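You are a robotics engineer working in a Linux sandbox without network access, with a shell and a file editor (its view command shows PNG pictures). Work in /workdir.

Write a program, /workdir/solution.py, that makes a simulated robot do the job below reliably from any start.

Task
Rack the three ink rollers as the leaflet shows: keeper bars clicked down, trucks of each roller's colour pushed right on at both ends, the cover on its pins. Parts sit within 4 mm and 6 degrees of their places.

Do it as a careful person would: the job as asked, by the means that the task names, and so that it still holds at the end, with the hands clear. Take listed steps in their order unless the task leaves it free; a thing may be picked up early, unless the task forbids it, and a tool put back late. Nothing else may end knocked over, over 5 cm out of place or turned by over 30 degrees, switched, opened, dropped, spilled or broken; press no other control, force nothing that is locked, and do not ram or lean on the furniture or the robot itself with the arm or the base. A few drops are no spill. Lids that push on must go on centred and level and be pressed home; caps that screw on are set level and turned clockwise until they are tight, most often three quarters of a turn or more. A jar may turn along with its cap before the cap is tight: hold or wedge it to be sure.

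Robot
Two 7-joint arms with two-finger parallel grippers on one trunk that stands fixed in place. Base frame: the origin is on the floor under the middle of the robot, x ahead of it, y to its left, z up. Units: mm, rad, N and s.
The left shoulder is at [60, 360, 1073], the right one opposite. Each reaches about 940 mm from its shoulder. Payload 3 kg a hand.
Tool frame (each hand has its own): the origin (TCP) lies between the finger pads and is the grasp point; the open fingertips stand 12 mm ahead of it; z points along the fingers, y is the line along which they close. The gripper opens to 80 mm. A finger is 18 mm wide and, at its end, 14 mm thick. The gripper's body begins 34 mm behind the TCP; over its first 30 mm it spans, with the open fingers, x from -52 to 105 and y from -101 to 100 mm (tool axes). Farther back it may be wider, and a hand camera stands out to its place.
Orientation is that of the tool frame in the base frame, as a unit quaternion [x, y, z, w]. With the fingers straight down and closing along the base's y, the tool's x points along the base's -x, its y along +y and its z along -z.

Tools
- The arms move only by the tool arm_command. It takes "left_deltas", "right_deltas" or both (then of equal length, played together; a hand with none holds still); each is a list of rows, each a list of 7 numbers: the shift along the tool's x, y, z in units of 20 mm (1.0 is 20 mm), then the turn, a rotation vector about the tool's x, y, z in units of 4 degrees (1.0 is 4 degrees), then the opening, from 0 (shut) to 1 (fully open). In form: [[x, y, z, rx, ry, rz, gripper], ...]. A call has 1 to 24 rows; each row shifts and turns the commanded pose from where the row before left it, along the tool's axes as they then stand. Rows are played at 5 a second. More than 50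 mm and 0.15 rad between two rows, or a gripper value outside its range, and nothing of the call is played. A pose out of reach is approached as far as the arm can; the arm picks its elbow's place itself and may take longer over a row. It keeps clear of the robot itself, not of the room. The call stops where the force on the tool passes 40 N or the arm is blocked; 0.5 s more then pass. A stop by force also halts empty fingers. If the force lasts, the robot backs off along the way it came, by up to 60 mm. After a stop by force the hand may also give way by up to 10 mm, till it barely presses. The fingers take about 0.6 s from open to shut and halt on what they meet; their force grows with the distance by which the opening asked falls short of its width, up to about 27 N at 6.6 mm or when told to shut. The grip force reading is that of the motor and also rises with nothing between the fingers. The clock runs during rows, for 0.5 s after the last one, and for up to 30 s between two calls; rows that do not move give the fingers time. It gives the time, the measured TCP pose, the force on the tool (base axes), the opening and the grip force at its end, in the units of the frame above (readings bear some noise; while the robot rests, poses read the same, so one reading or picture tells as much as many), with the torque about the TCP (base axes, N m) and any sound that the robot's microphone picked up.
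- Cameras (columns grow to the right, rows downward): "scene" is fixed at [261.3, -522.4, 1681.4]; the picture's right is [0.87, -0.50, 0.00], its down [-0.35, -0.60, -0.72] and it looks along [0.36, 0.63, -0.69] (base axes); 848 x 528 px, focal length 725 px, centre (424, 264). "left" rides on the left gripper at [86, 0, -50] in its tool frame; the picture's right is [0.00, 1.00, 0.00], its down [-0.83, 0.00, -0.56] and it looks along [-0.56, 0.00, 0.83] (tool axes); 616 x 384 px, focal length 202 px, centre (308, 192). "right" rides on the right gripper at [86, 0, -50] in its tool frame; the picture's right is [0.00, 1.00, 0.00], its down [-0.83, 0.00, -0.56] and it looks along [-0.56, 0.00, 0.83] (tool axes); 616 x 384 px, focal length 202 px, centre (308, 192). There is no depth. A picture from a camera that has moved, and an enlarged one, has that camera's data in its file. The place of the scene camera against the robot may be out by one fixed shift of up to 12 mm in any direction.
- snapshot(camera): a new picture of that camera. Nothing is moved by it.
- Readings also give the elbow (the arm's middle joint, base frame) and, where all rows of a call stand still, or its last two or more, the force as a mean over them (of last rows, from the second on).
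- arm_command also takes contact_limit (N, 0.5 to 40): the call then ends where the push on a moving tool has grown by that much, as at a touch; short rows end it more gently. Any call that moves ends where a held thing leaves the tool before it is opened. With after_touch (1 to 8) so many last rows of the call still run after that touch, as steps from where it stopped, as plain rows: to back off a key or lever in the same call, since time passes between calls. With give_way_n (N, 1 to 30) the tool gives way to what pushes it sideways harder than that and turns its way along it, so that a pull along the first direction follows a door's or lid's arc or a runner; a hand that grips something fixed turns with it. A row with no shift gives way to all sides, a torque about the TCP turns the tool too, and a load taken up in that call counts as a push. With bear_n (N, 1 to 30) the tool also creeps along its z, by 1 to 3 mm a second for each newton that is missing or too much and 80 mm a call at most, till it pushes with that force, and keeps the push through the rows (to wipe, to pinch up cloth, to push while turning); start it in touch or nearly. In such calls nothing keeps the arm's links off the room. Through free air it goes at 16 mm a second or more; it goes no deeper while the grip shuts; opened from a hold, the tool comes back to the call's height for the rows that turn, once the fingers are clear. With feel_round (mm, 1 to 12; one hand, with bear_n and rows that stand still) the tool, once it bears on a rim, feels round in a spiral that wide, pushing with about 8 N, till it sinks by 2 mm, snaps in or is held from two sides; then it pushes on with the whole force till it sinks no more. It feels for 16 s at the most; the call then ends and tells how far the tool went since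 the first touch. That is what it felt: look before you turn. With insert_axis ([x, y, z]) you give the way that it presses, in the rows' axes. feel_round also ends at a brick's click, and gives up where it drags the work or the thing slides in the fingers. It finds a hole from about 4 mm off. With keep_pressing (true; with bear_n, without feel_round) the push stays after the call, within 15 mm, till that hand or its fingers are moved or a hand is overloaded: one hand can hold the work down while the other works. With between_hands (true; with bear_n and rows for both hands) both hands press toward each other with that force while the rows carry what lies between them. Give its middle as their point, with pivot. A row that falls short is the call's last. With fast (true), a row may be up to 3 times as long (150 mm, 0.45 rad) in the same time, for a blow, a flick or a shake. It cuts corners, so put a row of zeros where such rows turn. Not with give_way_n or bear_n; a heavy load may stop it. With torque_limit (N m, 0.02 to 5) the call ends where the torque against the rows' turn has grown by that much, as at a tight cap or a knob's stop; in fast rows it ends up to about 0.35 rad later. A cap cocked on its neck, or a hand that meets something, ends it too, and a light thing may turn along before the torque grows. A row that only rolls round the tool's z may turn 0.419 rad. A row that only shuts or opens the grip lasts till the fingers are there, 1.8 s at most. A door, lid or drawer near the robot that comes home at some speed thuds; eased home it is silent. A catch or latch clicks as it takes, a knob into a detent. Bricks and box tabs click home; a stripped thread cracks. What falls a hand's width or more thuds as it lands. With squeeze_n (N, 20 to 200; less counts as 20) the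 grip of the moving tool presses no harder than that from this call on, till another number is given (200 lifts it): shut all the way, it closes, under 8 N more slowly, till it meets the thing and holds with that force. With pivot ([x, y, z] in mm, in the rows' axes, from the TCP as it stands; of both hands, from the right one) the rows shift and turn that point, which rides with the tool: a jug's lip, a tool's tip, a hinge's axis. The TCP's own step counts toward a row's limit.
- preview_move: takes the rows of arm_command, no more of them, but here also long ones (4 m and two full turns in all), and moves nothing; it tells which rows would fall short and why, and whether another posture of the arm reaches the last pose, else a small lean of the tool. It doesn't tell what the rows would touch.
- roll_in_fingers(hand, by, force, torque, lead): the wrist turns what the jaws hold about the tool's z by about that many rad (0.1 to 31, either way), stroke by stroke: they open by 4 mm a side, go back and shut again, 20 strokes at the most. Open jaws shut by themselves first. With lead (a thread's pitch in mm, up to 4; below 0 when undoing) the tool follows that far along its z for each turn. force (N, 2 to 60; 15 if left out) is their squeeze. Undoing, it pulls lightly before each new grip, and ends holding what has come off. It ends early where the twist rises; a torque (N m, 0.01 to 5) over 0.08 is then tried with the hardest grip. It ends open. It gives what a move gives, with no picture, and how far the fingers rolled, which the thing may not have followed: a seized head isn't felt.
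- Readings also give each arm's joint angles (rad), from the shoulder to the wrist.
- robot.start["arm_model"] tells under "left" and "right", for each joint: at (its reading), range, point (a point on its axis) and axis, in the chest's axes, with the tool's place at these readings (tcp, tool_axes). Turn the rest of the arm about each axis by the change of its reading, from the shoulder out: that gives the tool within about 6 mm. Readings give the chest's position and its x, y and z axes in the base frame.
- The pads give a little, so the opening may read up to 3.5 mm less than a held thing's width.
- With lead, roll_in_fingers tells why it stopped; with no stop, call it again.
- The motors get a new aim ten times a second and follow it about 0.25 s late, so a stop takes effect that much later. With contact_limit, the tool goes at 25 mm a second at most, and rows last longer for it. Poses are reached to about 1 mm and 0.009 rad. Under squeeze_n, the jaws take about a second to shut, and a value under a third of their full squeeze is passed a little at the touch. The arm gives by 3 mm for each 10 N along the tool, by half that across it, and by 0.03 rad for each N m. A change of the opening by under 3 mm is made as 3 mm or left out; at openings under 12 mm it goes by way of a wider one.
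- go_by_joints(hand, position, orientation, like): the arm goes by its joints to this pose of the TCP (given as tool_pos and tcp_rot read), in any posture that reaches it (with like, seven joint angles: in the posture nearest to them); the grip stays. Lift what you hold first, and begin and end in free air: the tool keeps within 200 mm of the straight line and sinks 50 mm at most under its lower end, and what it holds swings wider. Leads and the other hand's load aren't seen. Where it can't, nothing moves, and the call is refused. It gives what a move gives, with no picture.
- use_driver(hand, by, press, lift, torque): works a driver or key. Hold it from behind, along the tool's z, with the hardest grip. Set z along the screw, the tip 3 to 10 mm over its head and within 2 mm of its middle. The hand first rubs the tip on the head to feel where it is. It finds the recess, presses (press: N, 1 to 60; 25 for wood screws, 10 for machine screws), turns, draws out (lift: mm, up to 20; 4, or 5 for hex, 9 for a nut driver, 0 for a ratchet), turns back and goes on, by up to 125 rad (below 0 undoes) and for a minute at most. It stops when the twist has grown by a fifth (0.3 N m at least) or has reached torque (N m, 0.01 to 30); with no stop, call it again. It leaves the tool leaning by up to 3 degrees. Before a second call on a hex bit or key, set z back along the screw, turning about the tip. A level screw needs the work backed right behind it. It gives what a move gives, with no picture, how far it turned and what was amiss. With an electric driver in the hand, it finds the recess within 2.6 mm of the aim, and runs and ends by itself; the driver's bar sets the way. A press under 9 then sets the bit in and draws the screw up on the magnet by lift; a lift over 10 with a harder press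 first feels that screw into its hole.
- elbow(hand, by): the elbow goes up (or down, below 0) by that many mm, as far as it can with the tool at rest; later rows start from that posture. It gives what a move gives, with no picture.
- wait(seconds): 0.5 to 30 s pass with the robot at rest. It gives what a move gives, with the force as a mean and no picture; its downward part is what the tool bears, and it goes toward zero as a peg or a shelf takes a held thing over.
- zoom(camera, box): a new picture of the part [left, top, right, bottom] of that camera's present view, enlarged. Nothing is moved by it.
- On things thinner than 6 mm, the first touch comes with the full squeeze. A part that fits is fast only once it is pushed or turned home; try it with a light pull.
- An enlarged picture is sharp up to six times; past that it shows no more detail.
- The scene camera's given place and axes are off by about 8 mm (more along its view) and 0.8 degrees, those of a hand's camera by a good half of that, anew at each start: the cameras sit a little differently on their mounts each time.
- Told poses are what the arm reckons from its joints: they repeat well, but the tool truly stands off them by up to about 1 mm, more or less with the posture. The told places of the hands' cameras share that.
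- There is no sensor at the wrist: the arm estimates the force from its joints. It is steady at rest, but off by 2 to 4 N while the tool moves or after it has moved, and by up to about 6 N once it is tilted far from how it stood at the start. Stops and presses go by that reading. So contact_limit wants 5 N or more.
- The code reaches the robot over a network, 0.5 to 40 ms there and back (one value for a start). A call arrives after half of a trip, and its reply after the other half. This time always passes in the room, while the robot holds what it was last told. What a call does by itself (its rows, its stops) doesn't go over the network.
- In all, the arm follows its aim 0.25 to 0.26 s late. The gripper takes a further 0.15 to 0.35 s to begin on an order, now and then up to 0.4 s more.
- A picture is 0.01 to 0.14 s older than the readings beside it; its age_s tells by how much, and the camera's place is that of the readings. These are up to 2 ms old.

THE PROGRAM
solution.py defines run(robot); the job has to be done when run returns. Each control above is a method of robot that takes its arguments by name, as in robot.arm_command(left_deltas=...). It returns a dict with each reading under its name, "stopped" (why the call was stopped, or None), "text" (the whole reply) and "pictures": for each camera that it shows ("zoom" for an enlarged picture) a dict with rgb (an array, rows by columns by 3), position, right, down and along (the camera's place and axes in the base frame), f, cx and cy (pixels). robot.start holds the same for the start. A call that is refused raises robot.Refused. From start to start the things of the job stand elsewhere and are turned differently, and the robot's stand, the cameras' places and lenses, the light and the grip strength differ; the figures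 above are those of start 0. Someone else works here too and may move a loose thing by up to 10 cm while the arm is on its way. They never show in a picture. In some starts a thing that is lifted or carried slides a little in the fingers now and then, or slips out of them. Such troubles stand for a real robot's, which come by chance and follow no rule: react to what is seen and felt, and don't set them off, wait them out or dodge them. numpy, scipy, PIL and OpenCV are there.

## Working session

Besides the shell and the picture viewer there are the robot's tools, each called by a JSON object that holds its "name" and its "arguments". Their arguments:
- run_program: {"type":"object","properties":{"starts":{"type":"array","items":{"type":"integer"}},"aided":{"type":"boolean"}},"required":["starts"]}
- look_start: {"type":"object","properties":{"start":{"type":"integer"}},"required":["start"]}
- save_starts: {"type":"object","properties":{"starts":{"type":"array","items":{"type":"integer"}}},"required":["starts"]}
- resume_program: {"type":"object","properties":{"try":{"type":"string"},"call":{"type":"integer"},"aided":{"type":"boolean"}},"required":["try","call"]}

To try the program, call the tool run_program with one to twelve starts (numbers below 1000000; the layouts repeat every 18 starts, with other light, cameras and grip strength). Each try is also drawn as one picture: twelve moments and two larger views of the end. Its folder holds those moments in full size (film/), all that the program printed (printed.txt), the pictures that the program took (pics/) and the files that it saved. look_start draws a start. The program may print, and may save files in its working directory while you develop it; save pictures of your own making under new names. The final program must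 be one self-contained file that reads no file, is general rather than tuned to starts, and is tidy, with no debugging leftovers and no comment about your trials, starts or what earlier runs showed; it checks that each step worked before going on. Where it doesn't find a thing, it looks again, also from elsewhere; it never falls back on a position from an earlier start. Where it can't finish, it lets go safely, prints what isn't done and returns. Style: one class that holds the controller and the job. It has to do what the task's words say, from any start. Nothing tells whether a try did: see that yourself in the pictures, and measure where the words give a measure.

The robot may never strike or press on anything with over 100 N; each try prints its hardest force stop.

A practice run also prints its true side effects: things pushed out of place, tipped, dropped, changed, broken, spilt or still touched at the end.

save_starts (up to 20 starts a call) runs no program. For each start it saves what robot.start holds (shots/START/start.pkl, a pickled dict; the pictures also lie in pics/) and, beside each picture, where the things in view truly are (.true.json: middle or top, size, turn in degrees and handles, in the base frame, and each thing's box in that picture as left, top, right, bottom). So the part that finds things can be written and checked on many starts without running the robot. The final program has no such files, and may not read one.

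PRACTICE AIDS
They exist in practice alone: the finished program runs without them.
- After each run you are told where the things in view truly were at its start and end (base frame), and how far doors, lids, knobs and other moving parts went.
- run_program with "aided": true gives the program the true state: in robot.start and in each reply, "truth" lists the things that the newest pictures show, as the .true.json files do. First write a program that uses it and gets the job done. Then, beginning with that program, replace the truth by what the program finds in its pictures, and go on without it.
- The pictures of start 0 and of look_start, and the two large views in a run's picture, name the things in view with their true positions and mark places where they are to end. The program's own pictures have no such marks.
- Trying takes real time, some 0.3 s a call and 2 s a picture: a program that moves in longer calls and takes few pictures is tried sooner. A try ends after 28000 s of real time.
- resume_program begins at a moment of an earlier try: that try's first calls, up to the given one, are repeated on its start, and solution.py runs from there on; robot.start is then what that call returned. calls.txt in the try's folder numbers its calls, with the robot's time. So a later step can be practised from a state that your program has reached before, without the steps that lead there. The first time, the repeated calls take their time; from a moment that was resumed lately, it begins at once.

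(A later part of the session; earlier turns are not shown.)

View /workdir/tmp/m0.png

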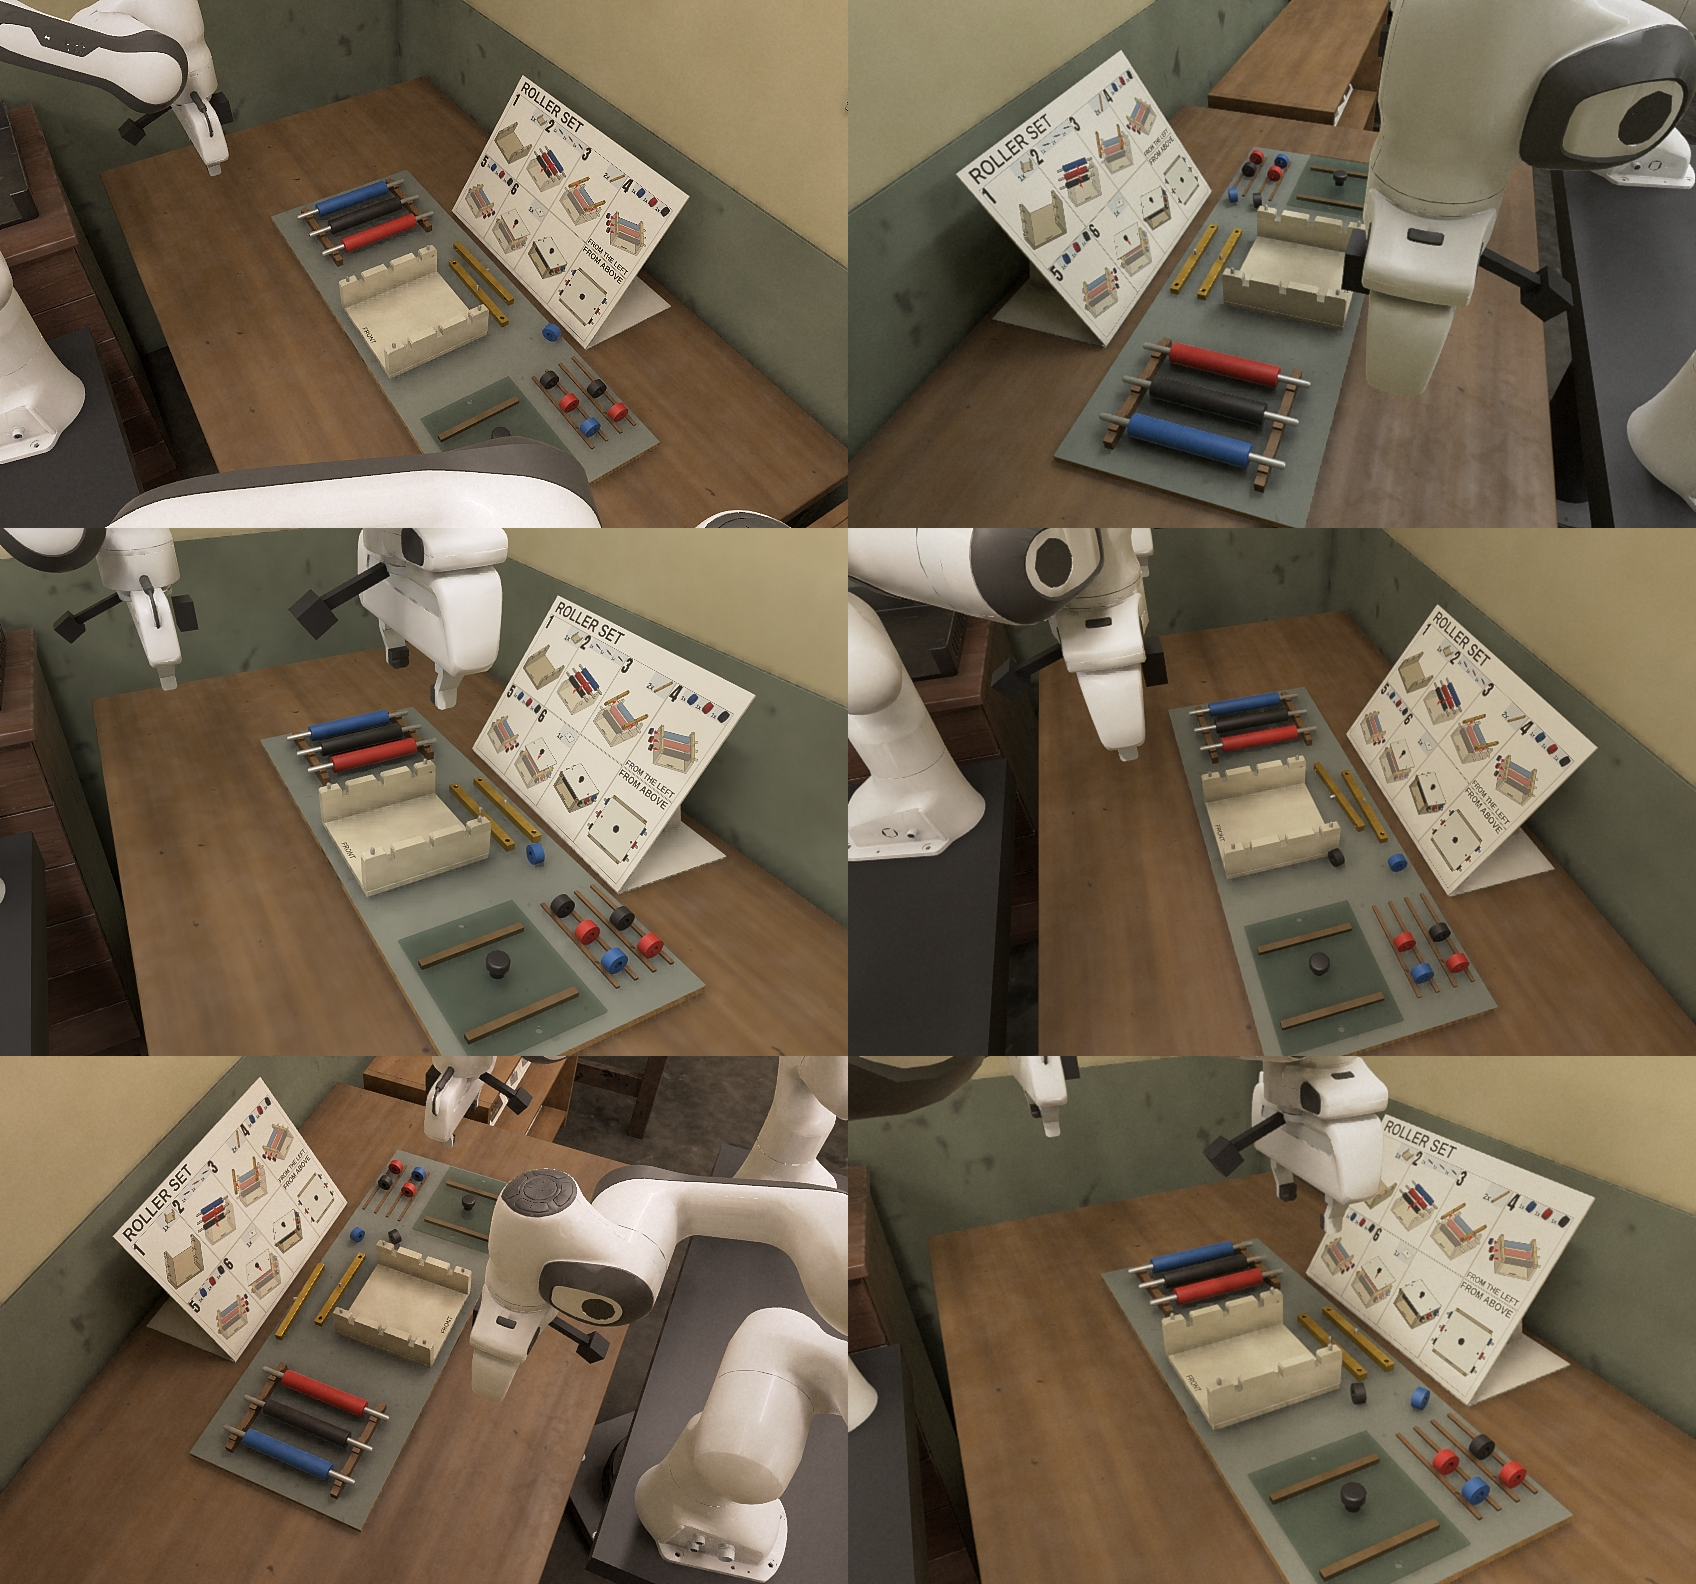

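View /workdir/tmp/m1.png

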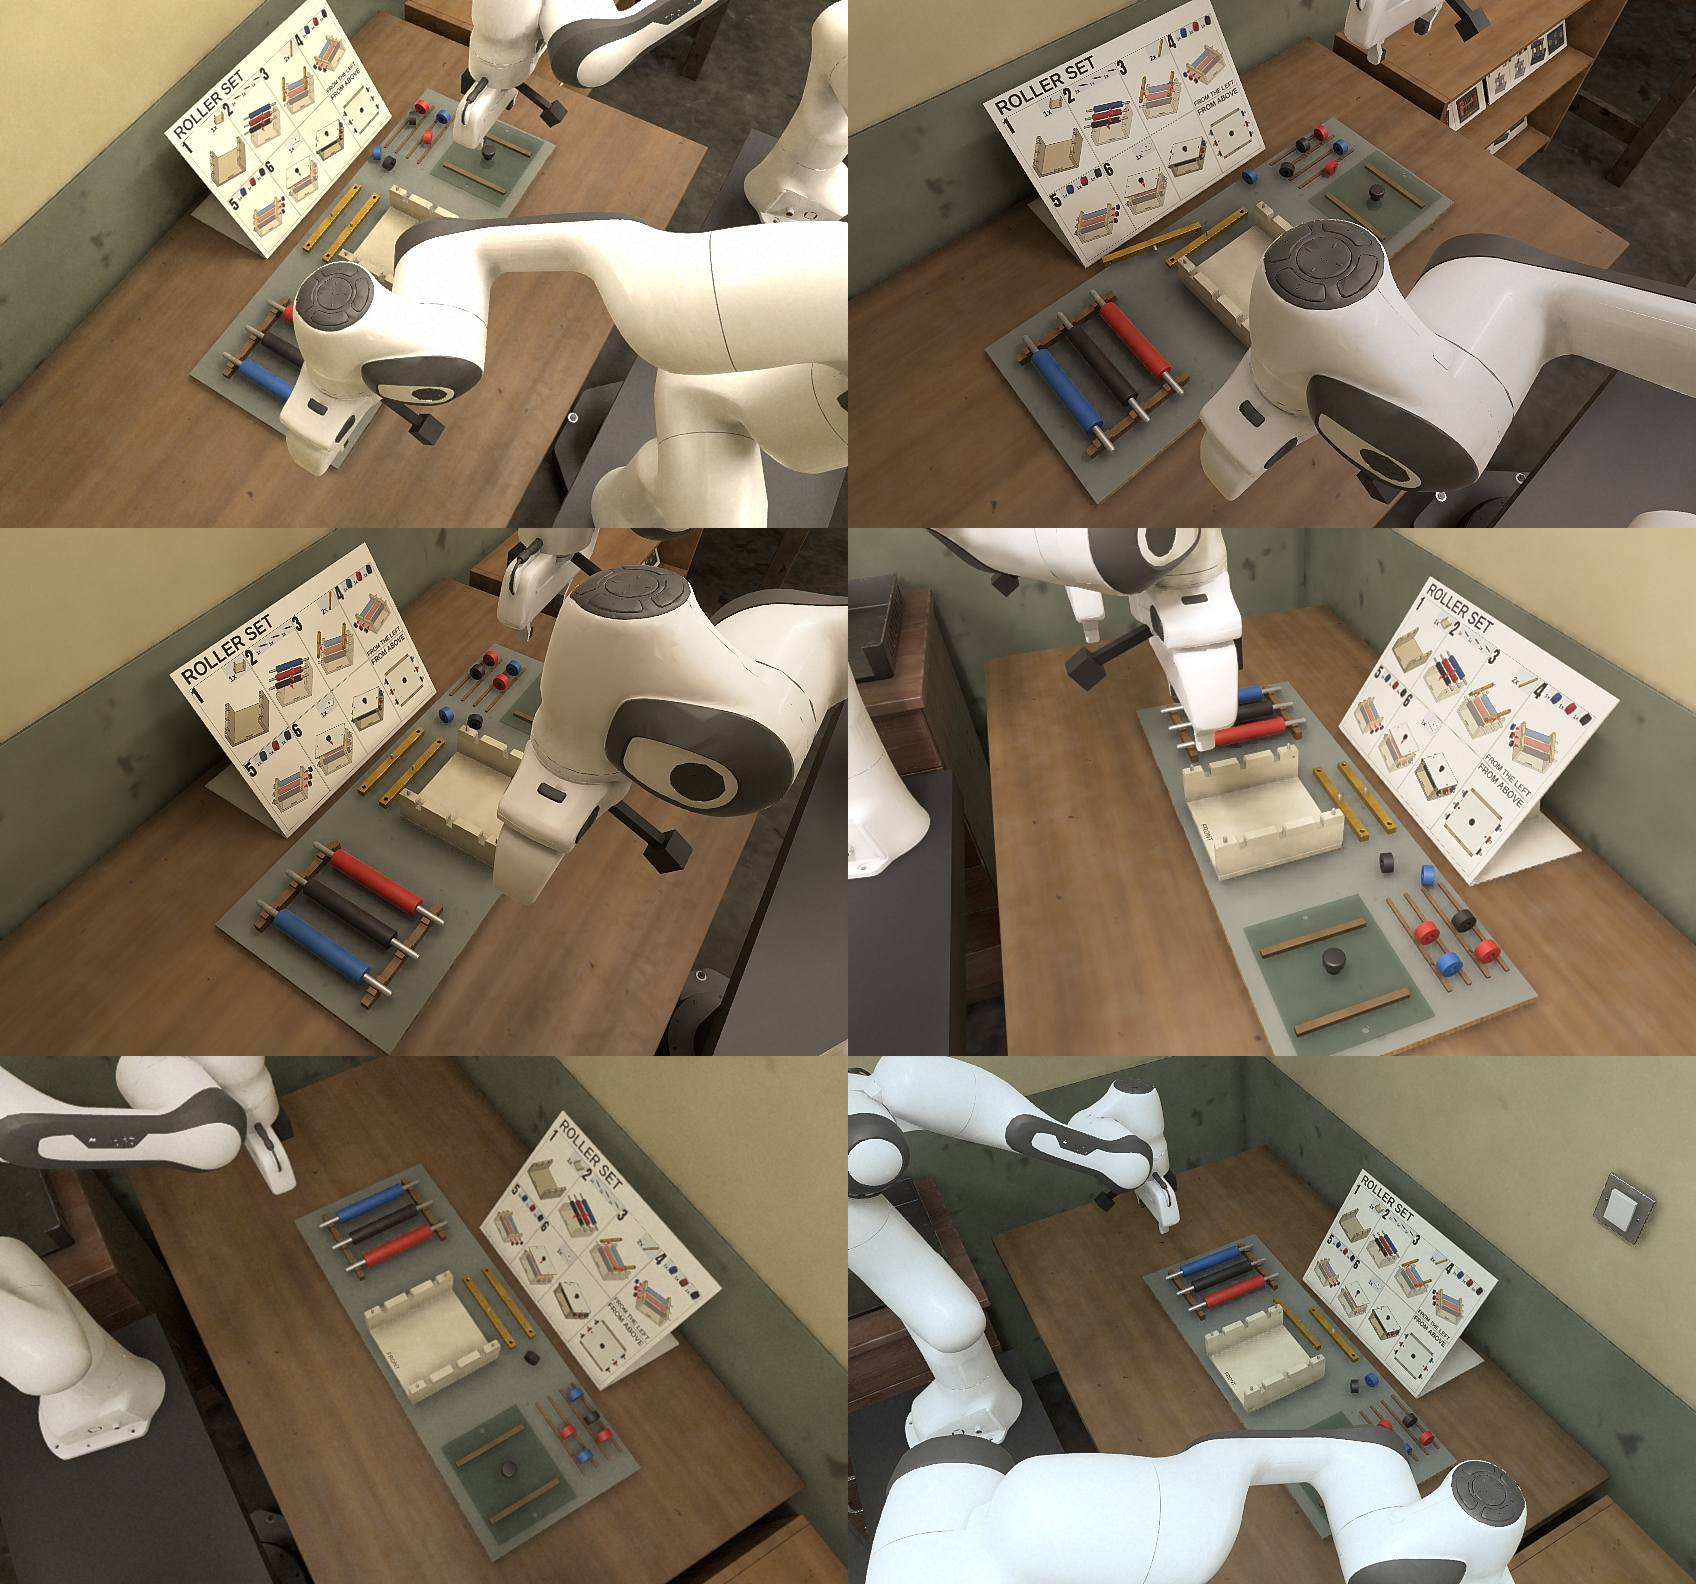

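View /workdir/tmp/m2.png

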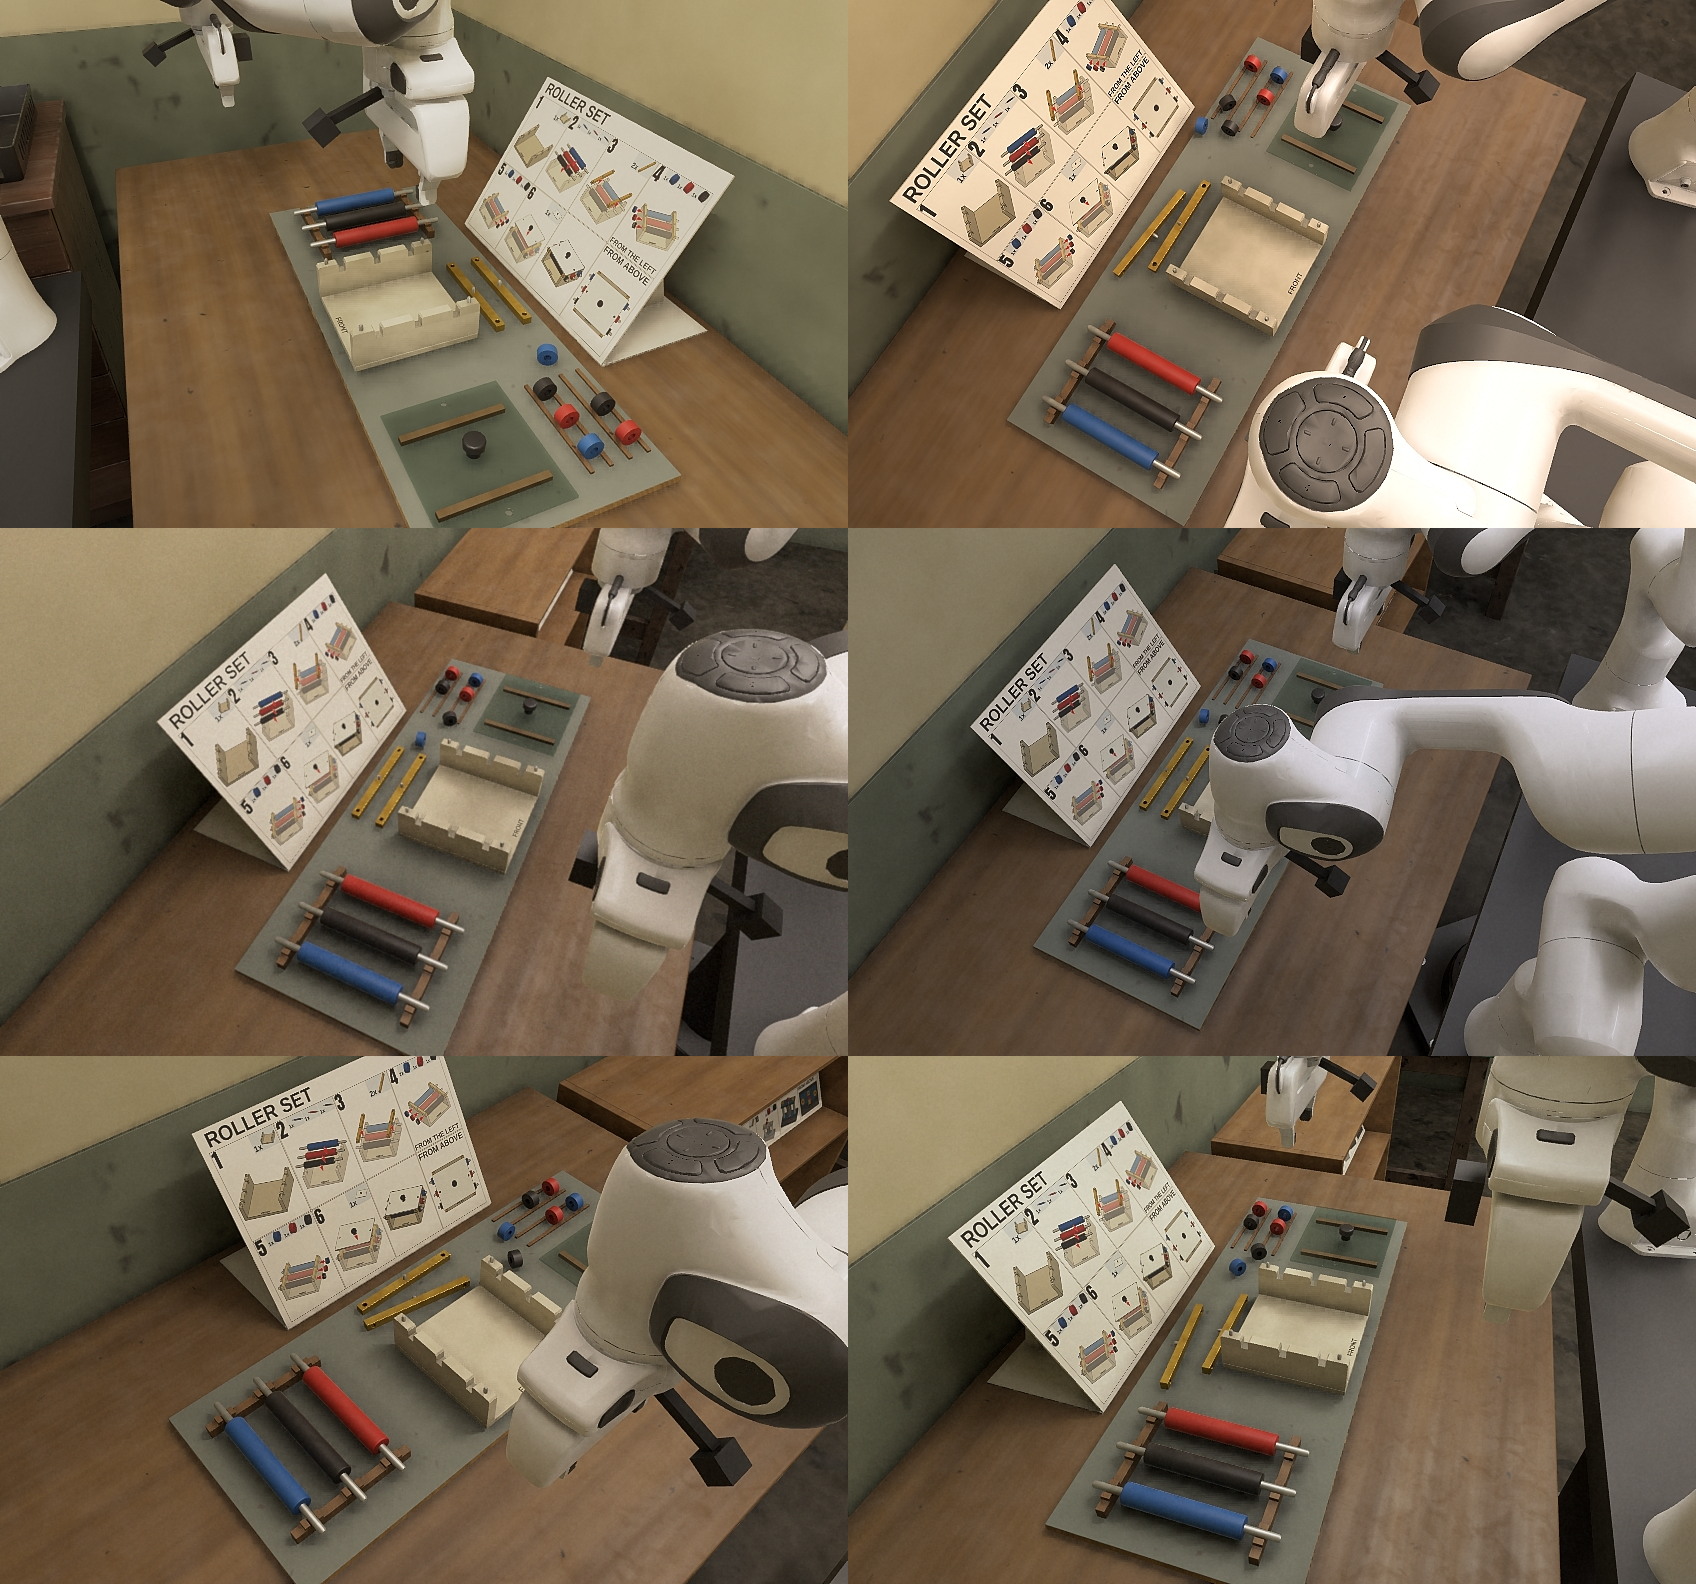

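```bash
cd /workdir; python3 -c "
import json,pickle
for s in range(18):
    d={}
    for c in ['scene','left','right']:
        t=json.load(open(f'shots/{s}/pics/000_{c}.true.json'))['things']
        for x in t: d[(x['name'],tuple(x['centre']))]=x
    st=pickle.load(open(f'shots/{s}/start.pkl','rb'))
    print('==',s,len(d),st['left_tool_pos'],st['right_tool_pos'],st['pictures']['scene']['position'],st['chest position'])
    if s<5:
      for k,x in d.items(): print('  ',x['name'],x['centre'],x['size'],x['yaw'],x['tilt'],x['foot_top_z'])
    else:
      for k,x in d.items():
        if 'rack' in x['name']: print('  ',x['name'],x['centre'],x['size'],x['yaw'],x['tilt'],x['foot_top_z'])
"
```

```text
== 0 13 [426.3, 466.0, 1030.8] [460.5, -488.2, 1087.6] [ 261.3 -522.4 1681.4] [-0.0, 0.1, 1073.0]
   black ink roller [697.0, 484.0, 773.0] [236.0, 28.0, 28.0] 0.0 11 [756.0, 789.0]
   black roller truck [771.0, -15.0, 766.0] [14.0, 28.0, 28.0] -90.0 3 [751.0, 781.0]
   black roller truck [824.0, -65.0, 766.0] [14.0, 28.0, 28.0] -90.0 3 [751.0, 781.0]
   red ink roller [697.0, 424.0, 773.0] [236.0, 28.0, 28.0] 0.0 11 [756.0, 789.0]
   red roller truck [771.0, -65.0, 766.0] [14.0, 28.0, 28.0] -90.0 3 [751.0, 781.0]
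   red roller truck [824.0, -115.0, 766.0] [14.0, 28.0, 28.0] -90.0 3 [751.0, 781.0]
   blue ink roller [697.0, 544.0, 773.0] [236.0, 28.0, 28.0] 0.0 11 [756.0, 789.0]
   blue roller truck [771.0, -115.0, 766.0] [14.0, 28.0, 28.0] -90.0 3 [751.0, 781.0]
   blue roller truck [833.0, 62.0, 766.0] [14.0, 28.0, 28.0] 25.0 0 [752.0, 780.0]
   dust cover [642.0, -70.0, 774.0] [190.0, 160.0, 28.0] -90.0 0 [760.0, 788.0]
   keeper bar [782.0, 210.0, 762.0] [14.0, 176.0, 21.0] 0.0 0 [752.0, 773.0]
   keeper bar [820.0, 246.0, 759.0] [14.0, 176.0, 21.0] 72.0 90 [752.0, 766.0]
   roller rack [652.0, 210.0, 789.0] [181.0, 184.0, 75.0] -90.0 0 [752.0, 827.0]
== 1 14 [433.6, 545.5, 1031.3] [483.5, 35.6, 1019.2] [ 441.8  893.8 1392.8] [0.0, 0.0, 1073.0]
   black ink roller [647.0, 484.0, 773.0] [236.0, 28.0, 28.0] 0.0 11 [756.0, 789.0]
   black roller truck [726.0, 33.0, 766.0] [14.0, 28.0, 28.0] 26.0 0 [752.0, 780.0]
   black roller truck [774.0, -65.0, 766.0] [14.0, 28.0, 28.0] -90.0 3 [751.0, 781.0]
   red ink roller [647.0, 424.0, 773.0] [236.0, 28.0, 28.0] 0.0 11 [756.0, 789.0]
   red roller truck [721.0, -65.0, 766.0] [14.0, 28.0, 28.0] -90.0 3 [751.0, 781.0]
   red roller truck [774.0, -115.0, 766.0] [14.0, 28.0, 28.0] -90.0 3 [751.0, 781.0]
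   blue ink roller [647.0, 544.0, 773.0] [236.0, 28.0, 28.0] 0.0 11 [756.0, 789.0]
   blue roller truck [721.0, -115.0, 766.0] [14.0, 28.0, 28.0] -90.0 3 [751.0, 781.0]
   blue roller truck [775.0, 30.0, 766.0] [14.0, 28.0, 28.0] 31.0 0 [752.0, 780.0]
   dust cover [592.0, -70.0, 774.0] [190.0, 160.0, 28.0] -90.0 0 [760.0, 788.0]
   keeper bar [732.0, 210.0, 762.0] [14.0, 176.0, 21.0] 0.0 0 [752.0, 773.0]
   keeper bar [777.0, 210.0, 762.0] [14.0, 176.0, 21.0] 0.0 0 [752.0, 773.0]
   roller rack [602.0, 210.0, 789.0] [181.0, 184.0, 75.0] -90.0 0 [752.0, 827.0]
   roller board [647.0, 210.0, 757.0] [780.0, 310.0, 34.0] -90.0 0 [740.0, 774.0]
== 2 14 [393.6, 385.9, 1007.0] [583.5, 8.1, 1109.0] [ 349.  -479.  1352.1] [-0.1, 0.1, 1072.9]
   black ink roller [697.0, 484.0, 773.0] [236.0, 28.0, 28.0] 0.0 11 [756.0, 789.0]
   black roller truck [771.0, -15.0, 766.0] [14.0, 28.0, 28.0] -90.0 3 [751.0, 781.0]
   black roller truck [824.0, -65.0, 766.0] [14.0, 28.0, 28.0] -90.0 3 [751.0, 781.0]
   red ink roller [697.0, 424.0, 773.0] [236.0, 28.0, 28.0] 0.0 11 [756.0, 789.0]
   red roller truck [771.0, -65.0, 766.0] [14.0, 28.0, 28.0] -90.0 3 [751.0, 781.0]
   red roller truck [824.0, -115.0, 766.0] [14.0, 28.0, 28.0] -90.0 3 [751.0, 781.0]
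   blue ink roller [697.0, 544.0, 773.0] [236.0, 28.0, 28.0] 0.0 11 [756.0, 789.0]
   blue roller truck [771.0, -115.0, 766.0] [14.0, 28.0, 28.0] -90.0 3 [751.0, 781.0]
   blue roller truck [799.0, 87.0, 766.0] [14.0, 28.0, 28.0] 175.0 0 [752.0, 780.0]
   dust cover [642.0, -70.0, 774.0] [190.0, 160.0, 28.0] -90.0 0 [760.0, 788.0]
   keeper bar [782.0, 210.0, 762.0] [14.0, 176.0, 21.0] 0.0 0 [752.0, 773.0]
   keeper bar [827.0, 210.0, 762.0] [14.0, 176.0, 21.0] 0.0 0 [752.0, 773.0]
   roller rack [652.0, 210.0, 789.0] [181.0, 184.0, 75.0] -90.0 0 [752.0, 827.0]
   roller board [697.0, 210.0, 757.0] [780.0, 310.0, 34.0] -90.0 0 [740.0, 774.0]
== 3 14 [478.8, 493.2, 1099.9] [408.3, 41.2, 1105.0] [ 421.6 -479.9 1476.3] [-0.1, 0.1, 1072.9]
   black ink roller [647.0, 434.0, 773.0] [236.0, 28.0, 28.0] 0.0 11 [756.0, 789.0]
   black roller truck [685.0, 54.0, 766.0] [14.0, 28.0, 28.0] -167.0 2 [752.0, 780.0]
   black roller truck [776.0, -115.0, 766.0] [14.0, 28.0, 28.0] -90.0 3 [751.0, 781.0]
   red ink roller [647.0, 374.0, 773.0] [236.0, 28.0, 28.0] 0.0 11 [756.0, 789.0]
   red roller truck [721.0, -115.0, 766.0] [14.0, 28.0, 28.0] -90.0 3 [751.0, 781.0]
   red roller truck [776.0, -165.0, 766.0] [14.0, 28.0, 28.0] -90.0 3 [751.0, 781.0]
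   blue ink roller [647.0, 494.0, 773.0] [236.0, 28.0, 28.0] 0.0 11 [756.0, 789.0]
   blue roller truck [723.0, -165.0, 766.0] [14.0, 28.0, 28.0] -90.0 3 [751.0, 781.0]
   blue roller truck [773.0, 17.0, 766.0] [14.0, 28.0, 28.0] 88.0 2 [752.0, 781.0]
   dust cover [592.0, -120.0, 774.0] [190.0, 160.0, 28.0] -90.0 0 [760.0, 788.0]
   keeper bar [738.0, 194.0, 759.0] [14.0, 176.0, 21.0] 177.0 90 [752.0, 766.0]
   keeper bar [777.0, 160.0, 762.0] [14.0, 176.0, 21.0] 0.0 0 [752.0, 773.0]
   roller rack [602.0, 160.0, 789.0] [181.0, 184.0, 75.0] -90.0 0 [752.0, 827.0]
   roller board [647.0, 160.0, 757.0] [780.0, 310.0, 34.0] -90.0 0 [740.0, 774.0]
== 4 14 [352.0, 396.0, 1047.8] [574.8, 38.6, 1070.2] [ 255.3  898.3 1845.3] [-0.1, 0.0, 1073.2]
   black ink roller [647.0, 484.0, 773.0] [236.0, 28.0, 28.0] 0.0 11 [756.0, 789.0]
   black roller truck [692.0, 61.0, 766.0] [14.0, 28.0, 28.0] 58.0 0 [752.0, 780.0]
   black roller truck [774.0, -65.0, 766.0] [14.0, 28.0, 28.0] -90.0 3 [751.0, 781.0]
   red ink roller [647.0, 424.0, 773.0] [236.0, 28.0, 28.0] 0.0 11 [756.0, 789.0]
   red roller truck [721.0, -65.0, 766.0] [14.0, 28.0, 28.0] -90.0 3 [751.0, 781.0]
   red roller truck [774.0, -115.0, 766.0] [14.0, 28.0, 28.0] -90.0 3 [751.0, 781.0]
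   blue ink roller [647.0, 544.0, 773.0] [236.0, 28.0, 28.0] 0.0 11 [756.0, 789.0]
   blue roller truck [721.0, -115.0, 766.0] [14.0, 28.0, 28.0] -90.0 3 [751.0, 781.0]
   blue roller truck [761.0, 86.0, 766.0] [14.0, 28.0, 28.0] 162.0 0 [752.0, 780.0]
   dust cover [592.0, -70.0, 774.0] [190.0, 160.0, 28.0] -90.0 0 [760.0, 788.0]
   keeper bar [732.0, 210.0, 762.0] [14.0, 176.0, 21.0] 0.0 0 [752.0, 773.0]
   keeper bar [790.0, 265.0, 759.0] [14.0, 176.0, 21.0] 71.0 90 [752.0, 766.0]
   roller rack [602.0, 210.0, 789.0] [181.0, 184.0, 75.0] -90.0 0 [752.0, 827.0]
   roller board [647.0, 210.0, 757.0] [780.0, 310.0, 34.0] -90.0 0 [740.0, 774.0]
== 5 15 [425.6, 394.9, 1076.5] [623.8, 42.2, 1044.1] [ 290.9 -534.  1339.5] [-0.2, 0.0, 1073.1]
   roller rack [602.0, 160.0, 789.0] [181.0, 184.0, 75.0] -90.0 0 [752.0, 827.0]
== 6 14 [430.0, 528.9, 1071.6] [519.3, 33.6, 1057.0] [ 202.9  744.1 1918.3] [-0.1, -0.1, 1073.0]
   roller rack [602.0, 160.0, 789.0] [181.0, 184.0, 75.0] -90.0 0 [752.0, 827.0]
== 7 14 [379.6, 403.4, 1025.1] [642.6, -37.6, 1111.3] [ 257.3  561.5 1604.5] [-0.2, -0.0, 1073.3]
   roller rack [652.0, 210.0, 789.0] [181.0, 184.0, 75.0] -90.0 0 [752.0, 827.0]
== 8 15 [415.0, 353.0, 1037.1] [602.9, 31.3, 1047.4] [ 334.7  697.6 1532.9] [-0.1, 0.0, 1072.9]
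   roller rack [602.0, 160.0, 789.0] [181.0, 184.0, 75.0] -90.0 0 [752.0, 827.0]
== 9 14 [422.8, 373.6, 1021.8] [484.0, 27.0, 1057.2] [ 369.1 -518.6 1407.9] [0.0, -0.0, 1072.9]
   roller rack [602.0, 160.0, 789.0] [181.0, 184.0, 75.0] -90.0 0 [752.0, 827.0]
== 10 13 [455.5, 433.2, 1079.4] [455.2, -501.8, 1045.4] [ 350.  -236.7 1842.8] [0.2, 0.2, 1073.0]
   roller rack [602.0, 160.0, 789.0] [181.0, 184.0, 75.0] -90.0 0 [752.0, 827.0]
== 11 14 [498.1, 425.2, 1026.5] [455.3, -502.2, 1076.9] [ 104.7 -692.1 1951.8] [0.1, -0.0, 1073.0]
   roller rack [602.0, 160.0, 789.0] [181.0, 184.0, 75.0] -90.0 0 [752.0, 827.0]
== 12 15 [445.5, 531.2, 1005.8] [579.2, 42.0, 1049.1] [ 342.5 -544.6 1353.3] [0.2, 0.1, 1073.1]
   roller rack [602.0, 160.0, 789.0] [181.0, 184.0, 75.0] -90.0 0 [752.0, 827.0]
== 13 14 [395.6, 395.4, 1083.4] [554.4, -15.6, 1038.2] [ 408.   430.7 1713.3] [-0.2, 0.2, 1073.0]
   roller rack [602.0, 160.0, 789.0] [181.0, 184.0, 75.0] -90.0 0 [752.0, 827.0]
== 14 14 [368.6, 430.6, 1046.4] [483.0, -45.2, 1008.5] [ 414.2  735.3 1522.9] [-0.2, -0.1, 1073.0]
   roller rack [602.0, 160.0, 789.0] [181.0, 184.0, 75.0] -90.0 0 [752.0, 827.0]
== 15 14 [444.4, 424.8, 1072.3] [484.3, -23.5, 1089.3] [ 250.6  798.5 1882.3] [0.0, 0.0, 1073.0]
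   roller rack [602.0, 160.0, 789.0] [181.0, 184.0, 75.0] -90.0 0 [752.0, 827.0]
== 16 13 [383.9, 366.0, 1041.6] [460.2, -488.1, 1048.5] [ 241.3  682.1 1583.1] [-0.1, 0.1, 1073.0]
   roller rack [652.0, 210.0, 789.0] [181.0, 184.0, 75.0] -90.0 0 [752.0, 827.0]
== 17 15 [377.3, 390.6, 1108.7] [662.3, -14.5, 1021.5] [ 432.7  830.5 1412.1] [0.1, -0.2, 1073.0]
   roller rack [602.0, 160.0, 789.0] [181.0, 184.0, 75.0] -90.0 0 [752.0, 827.0]
```

```bash
cd /workdir; python3 -c "
import json,pickle
for s in range(18):
    d={}
    for c in ['scene','left','right']:
        t=json.load(open(f'shots/{s}/pics/000_{c}.true.json'))['things']
        for x in t: d[(x['name'],tuple(x['centre']))]=x
    r=[x for x in d.values() if 'rack' in x['name']][0]['centre']
    print('==',s,r, set(x['name'] for x in d.values())-{'roller rack','keeper bar','dust cover','roller board'}-{c+n for c in ['red','blue','black'] for n in [' ink roller',' roller truck']})
    for k,x in d.items():
        if 'bar' in x['name'] or ('truck' in x['name'] and x['tilt']!=3): print('    ',x['name'],[x['centre'][0]-r[0],x['centre'][1]-r[1],x['centre'][2]],x['yaw'],x['tilt'])
        elif 'ink' not in x['name'] and 'truck' not in x['name'] and 'rack' not in x['name'] and 'cover' not in x['name'] and 'board' not in x['name']: print('   *',x)
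"
cat > solution.py <<'E'
import numpy as np
from PIL import Image
def run(robot):
    p=robot.start['pictures']['scene']
    def proj(P):
        d=np.array(P)-p['position']; z=d@p['along']
        return p['cx']+p['f']*(d@p['right'])/z, p['cy']+p['f']*(d@p['down'])/z
    for box in [(330,40,500,150),(120,30,460,340),(130,120,270,230),(220,60,360,170),(200,170,350,300),(320,130,450,230)]:
        r=robot.zoom(camera='scene',box=list(box))
        print(r['text'], r['pictures']['zoom']['rgb'].shape,{k:v for k,v in r['pictures']['zoom'].items() if k!='rgb'})
E
```

```text
== 0 [652.0, 210.0, 789.0] set()
     blue roller truck [181.0, -148.0, 766.0] 25.0 0
     keeper bar [130.0, 0.0, 762.0] 0.0 0
     keeper bar [168.0, 36.0, 759.0] 72.0 90
== 1 [602.0, 210.0, 789.0] set()
     black roller truck [124.0, -177.0, 766.0] 26.0 0
     blue roller truck [173.0, -180.0, 766.0] 31.0 0
     keeper bar [130.0, 0.0, 762.0] 0.0 0
     keeper bar [175.0, 0.0, 762.0] 0.0 0
== 2 [652.0, 210.0, 789.0] set()
     blue roller truck [147.0, -123.0, 766.0] 175.0 0
     keeper bar [130.0, 0.0, 762.0] 0.0 0
     keeper bar [175.0, 0.0, 762.0] 0.0 0
== 3 [602.0, 160.0, 789.0] set()
     black roller truck [83.0, -106.0, 766.0] -167.0 2
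     blue roller truck [171.0, -143.0, 766.0] 88.0 2
     keeper bar [136.0, 34.0, 759.0] 177.0 90
     keeper bar [175.0, 0.0, 762.0] 0.0 0
== 4 [602.0, 210.0, 789.0] set()
     black roller truck [90.0, -149.0, 766.0] 58.0 0
     blue roller truck [159.0, -124.0, 766.0] 162.0 0
     keeper bar [130.0, 0.0, 762.0] 0.0 0
     keeper bar [188.0, 55.0, 759.0] 71.0 90
== 5 [602.0, 160.0, 789.0] {'roller leaflet'}
     black roller truck [99.0, -123.0, 766.0] 163.0 0
     blue roller truck [164.0, -169.0, 766.0] -64.0 0
     keeper bar [130.0, 0.0, 762.0] 0.0 0
     keeper bar [175.0, 0.0, 762.0] 0.0 0
   * {'name': 'roller leaflet', 'centre': [922.0, 183.0, 873.0], 'size': [420.0, 193.0, 265.0], 'yaw': -89.0, 'tilt': 0, 'foot_top_z': [740.0, 1005.0], 'box': [267, 207, 513, 380]}
== 6 [602.0, 160.0, 789.0] set()
     black roller truck [151.0, -162.0, 766.0] 174.0 11
     black roller truck [173.0, -288.0, 767.0] -149.0 0
     red roller truck [120.0, -261.0, 766.0] 20.0 11
     blue roller truck [185.0, -172.0, 766.0] 30.0 11
     keeper bar [130.0, 0.0, 762.0] 0.0 0
     keeper bar [175.0, 0.0, 762.0] 0.0 0
== 7 [652.0, 210.0, 789.0] set()
     black roller truck [147.0, -206.0, 767.0] 124.0 1
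     black roller truck [173.0, -275.0, 766.0] -90.0 0
     red roller truck [95.0, -272.0, 766.0] -171.0 0
     red roller truck [173.0, -325.0, 766.0] -90.0 0
     blue roller truck [120.0, -325.0, 766.0] -90.0 0
     blue roller truck [182.0, -144.0, 766.0] 97.0 0
     keeper bar [130.0, 0.0, 762.0] 0.0 0
     keeper bar [178.0, 81.0, 759.0] 89.0 90
== 8 [602.0, 160.0, 789.0] {'roller leaflet'}
     black roller truck [103.0, -154.0, 766.0] 114.0 0
     blue roller truck [156.0, -140.0, 766.0] 73.0 0
     keeper bar [130.0, 0.0, 762.0] 0.0 0
     keeper bar [175.0, 0.0, 762.0] 0.0 0
   * {'name': 'roller leaflet', 'centre': [918.0, 168.0, 873.0], 'size': [420.0, 193.0, 265.0], 'yaw': -90.0, 'tilt': 0, 'foot_top_z': [740.0, 1005.0], 'box': [265, 217, 504, 384]}
== 9 [602.0, 160.0, 789.0] set()
     black roller truck [131.0, -150.0, 766.0] -16.0 0
     blue roller truck [171.0, -191.0, 766.0] -27.0 0
     keeper bar [130.0, 0.0, 762.0] 0.0 0
     keeper bar [175.0, 0.0, 762.0] 0.0 0
== 10 [602.0, 160.0, 789.0] set()
     black roller truck [145.0, -125.0, 766.0] 24.0 11
     red roller truck [172.0, -313.0, 766.0] -91.0 9
     keeper bar [130.0, 0.0, 762.0] 0.0 0
     keeper bar [175.0, 0.0, 762.0] 0.0 0
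== 11 [602.0, 160.0, 789.0] set()
     black roller truck [127.0, -149.0, 766.0] 149.0 11
     red roller truck [120.0, -261.0, 766.0] 23.0 1
     blue roller truck [167.0, -154.0, 766.0] 10.0 11
     keeper bar [128.0, 69.0, 759.0] 71.0 90
     keeper bar [175.0, 0.0, 762.0] 0.0 0
== 12 [602.0, 160.0, 789.0] {'roller leaflet'}
     blue roller truck [157.0, -170.0, 766.0] 60.0 0
     keeper bar [130.0, 0.0, 762.0] 0.0 0
     keeper bar [175.0, 0.0, 762.0] 0.0 0
   * {'name': 'roller leaflet', 'centre': [924.0, 174.0, 873.0], 'size': [420.0, 193.0, 265.0], 'yaw': -89.0, 'tilt': 0, 'foot_top_z': [740.0, 1005.0], 'box': [262, 221, 480, 384]}
== 13 [602.0, 160.0, 789.0] set()
     black roller truck [145.0, -192.0, 766.0] 91.0 11
     blue roller truck [190.0, -173.0, 766.0] -170.0 11
     keeper bar [130.0, 0.0, 762.0] 0.0 0
     keeper bar [161.0, 35.0, 759.0] 171.0 90
== 14 [602.0, 160.0, 789.0] set()
     black roller truck [122.0, -194.0, 766.0] 124.0 0
     blue roller truck [149.0, -119.0, 766.0] -171.0 0
     keeper bar [130.0, 0.0, 762.0] 0.0 0
     keeper bar [175.0, 0.0, 762.0] 0.0 0
== 15 [602.0, 160.0, 789.0] set()
     black roller truck [130.0, -152.0, 766.0] 104.0 0
     blue roller truck [175.0, -146.0, 766.0] 16.0 0
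     keeper bar [130.0, 0.0, 762.0] 0.0 0
     keeper bar [175.0, 0.0, 762.0] 0.0 0
== 16 [652.0, 210.0, 789.0] set()
     black roller truck [92.0, -154.0, 766.0] 67.0 0
     blue roller truck [145.0, -189.0, 766.0] -179.0 0
     keeper bar [133.0, 13.0, 759.0] 4.0 90
     keeper bar [175.0, 0.0, 762.0] 0.0 0
== 17 [602.0, 160.0, 789.0] {'roller leaflet'}
     black roller truck [129.0, -188.0, 766.0] 120.0 10
     blue roller truck [149.0, -132.0, 766.0] 147.0 9
     keeper bar [117.0, 21.0, 759.0] 74.0 90
     keeper bar [169.0, 67.0, 759.0] 79.0 90
   * {'name': 'roller leaflet', 'centre': [920.0, 164.0, 873.0], 'size': [420.0, 193.0, 265.0], 'yaw': -90.0, 'tilt': 0, 'foot_top_z': [740.0, 1005.0], 'box': [290, 203, 593, 384]}
```

{"name": "run_program", "arguments": {"starts": [8]}}

```text
start 8: the program ran to its end; ended at 0 s after 6 calls; force stops 0; side effects: none; picture: runs/002_start8/film.png
truly, at the start (base frame, mm): black ink roller middle [647.0, 434.0, 773.0], turned 0.0 degrees; black roller truck middle [705.0, 6.0, 766.0], turned 114.0 degrees; black roller truck middle [774.0, -115.0, 766.0], turned -90.0 degrees; red ink roller middle [647.0, 374.0, 773.0], turned 0.0 degrees; red roller truck middle [721.0, -115.0, 766.0], turned -90.0 degrees; red roller truck middle [774.0, -165.0, 766.0], turned -90.0 degrees; blue ink roller middle [647.0, 494.0, 773.0], turned 0.0 degrees; blue roller truck middle [721.0, -165.0, 766.0], turned -90.0 degrees; blue roller truck middle [758.0, 20.0, 766.0], turned 73.0 degrees; dust cover middle [592.0, -120.0, 774.0], turned -90.0 degrees; keeper bar middle [732.0, 160.0, 762.0], turned 0.0 degrees; keeper bar middle [777.0, 160.0, 762.0], turned 0.0 degrees; roller rack middle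 [602.0, 160.0, 789.0], turned -90.0 degrees; roller board middle [647.0, 160.0, 757.0], turned -90.0 degrees; roller leaflet middle [918.0, 168.0, 873.0], turned -90.0 degrees
truly, at the end (base frame, mm): black ink roller middle [647.0, 434.0, 773.0], turned 0.0 degrees; black roller truck middle [705.0, 6.0, 766.0], turned 114.0 degrees; black roller truck middle [774.0, -115.0, 766.0], turned -90.0 degrees; red ink roller middle [647.0, 374.0, 773.0], turned 0.0 degrees; red roller truck middle [721.0, -115.0, 766.0], turned -90.0 degrees; red roller truck middle [774.0, -165.0, 766.0], turned -90.0 degrees; blue ink roller middle [647.0, 494.0, 773.0], turned 0.0 degrees; blue roller truck middle [721.0, -165.0, 766.0], turned -90.0 degrees; blue roller truck middle [758.0, 20.0, 766.0], turned 73.0 degrees; dust cover middle [592.0, -120.0, 774.0], turned -90.0 degrees; keeper bar middle [732.0, 160.0, 762.0], turned 0.0 degrees; keeper bar middle [777.0, 160.0, 762.0], turned 0.0 degrees; roller rack middle [602.0, 160.0, 789.0], turned -90.0 degrees; roller board middle [647.0, 160.0, 757.0], turned -90.0 degrees; roller leaflet middle [918.0, 168.0, 873.0], turned -90.0 degrees
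4.80 times; it has an f, cx and cy of its own (528, 848, 3) {'position': array([ 334.7,  697.6, 1532.9]), 'right': array([-0.8264, -0.5631,  0.    ]), 'down': array([-0.4349,  0.6382, -0.6353]), 'along': array([ 0.3577, -0.525 , -0.7723]), 'f': 2884.0, 'cx': 467.2, 'cy': 1075.2, 'age_s': 0.11}
1.70 times; it has an f, cx and cy of its own (528, 848, 3) {'position': array([ 334.7,  697.6, 1532.9]), 'right': array([-0.8264, -0.5631,  0.    ]), 'down': array([-0.4349,  0.6382, -0.6353]), 'along': array([ 0.3577, -0.525 , -0.7723]), 'f': 1023.3, 'cx': 652.2, 'cy': 398.6, 'age_s': 0.053}
4.80 times; it has an f, cx and cy of its own (528, 848, 3) {'position': array([ 334.7,  697.6, 1532.9]), 'right': array([-0.8264, -0.5631,  0.    ]), 'down': array([-0.4349,  0.6382, -0.6353]), 'along': array([ 0.3577, -0.525 , -0.7723]), 'f': 2884.0, 'cx': 1499.2, 'cy': 691.2, 'age_s': 0.063}
4.80 times; it has an f, cx and cy of its own (528, 848, 3) {'position': array([ 334.7,  697.6, 1532.9]), 'right': array([-0.8264, -0.5631,  0.    ]), 'down': array([-0.4349,  0.6382, -0.6353]), 'along': array([ 0.3577, -0.525 , -0.7723]), 'f': 2884.0, 'cx': 1067.2, 'cy': 979.2, 'age_s': 0.073}
4.06 times; it has an f, cx and cy of its own (528, 848, 3) {'position': array([ 334.7,  697.6, 1532.9]), 'right': array([-0.8264, -0.5631,  0.    ]), 'down': array([-0.4349,  0.6382, -0.6353]), 'along': array([ 0.3577, -0.525 , -0.7723]), 'f': 2440.3, 'cx': 1029.2, 'cy': 381.8, 'age_s': 0.093}
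5.28 times; it has an f, cx and cy of its own (528, 848, 3) {'position': array([ 334.7,  697.6, 1532.9]), 'right': array([-0.8264, -0.5631,  0.    ]), 'down': array([-0.4349,  0.6382, -0.6353]), 'along': array([ 0.3577, -0.525 , -0.7723]), 'f': 3172.4, 'cx': 629.9, 'cy': 707.5, 'age_s': 0.103}
```

```bash
cd /workdir; ls -R runs | head -50; cat runs/002_start8/calls.txt
```

```text
runs:
002_start8

runs/002_start8:
calls.txt
film
film.png
pics
printed.txt
solution.py

runs/002_start8/film:
00_0s.png
01_0s.png
02_0s.png
03_0s.png
04_0s.png
05_0s.png
06_0s.png
07_0s.png
08_0s.png
09_0s.png
10_0s.png
11_0s.png

runs/002_start8/pics:
000_left.json
000_left.png
000_right.json
000_right.png
000_scene.json
000_scene.png
001_zoom.json
001_zoom.png
002_zoom.json
002_zoom.png
003_zoom.json
003_zoom.png
004_zoom.json
004_zoom.png
005_zoom.json
005_zoom.png
006_zoom.json
006_zoom.png
1 0.0 s zoom
2 0.1 s zoom
3 0.1 s zoom
4 0.1 s zoom
5 0.1 s zoom
6 0.1 s zoom
```

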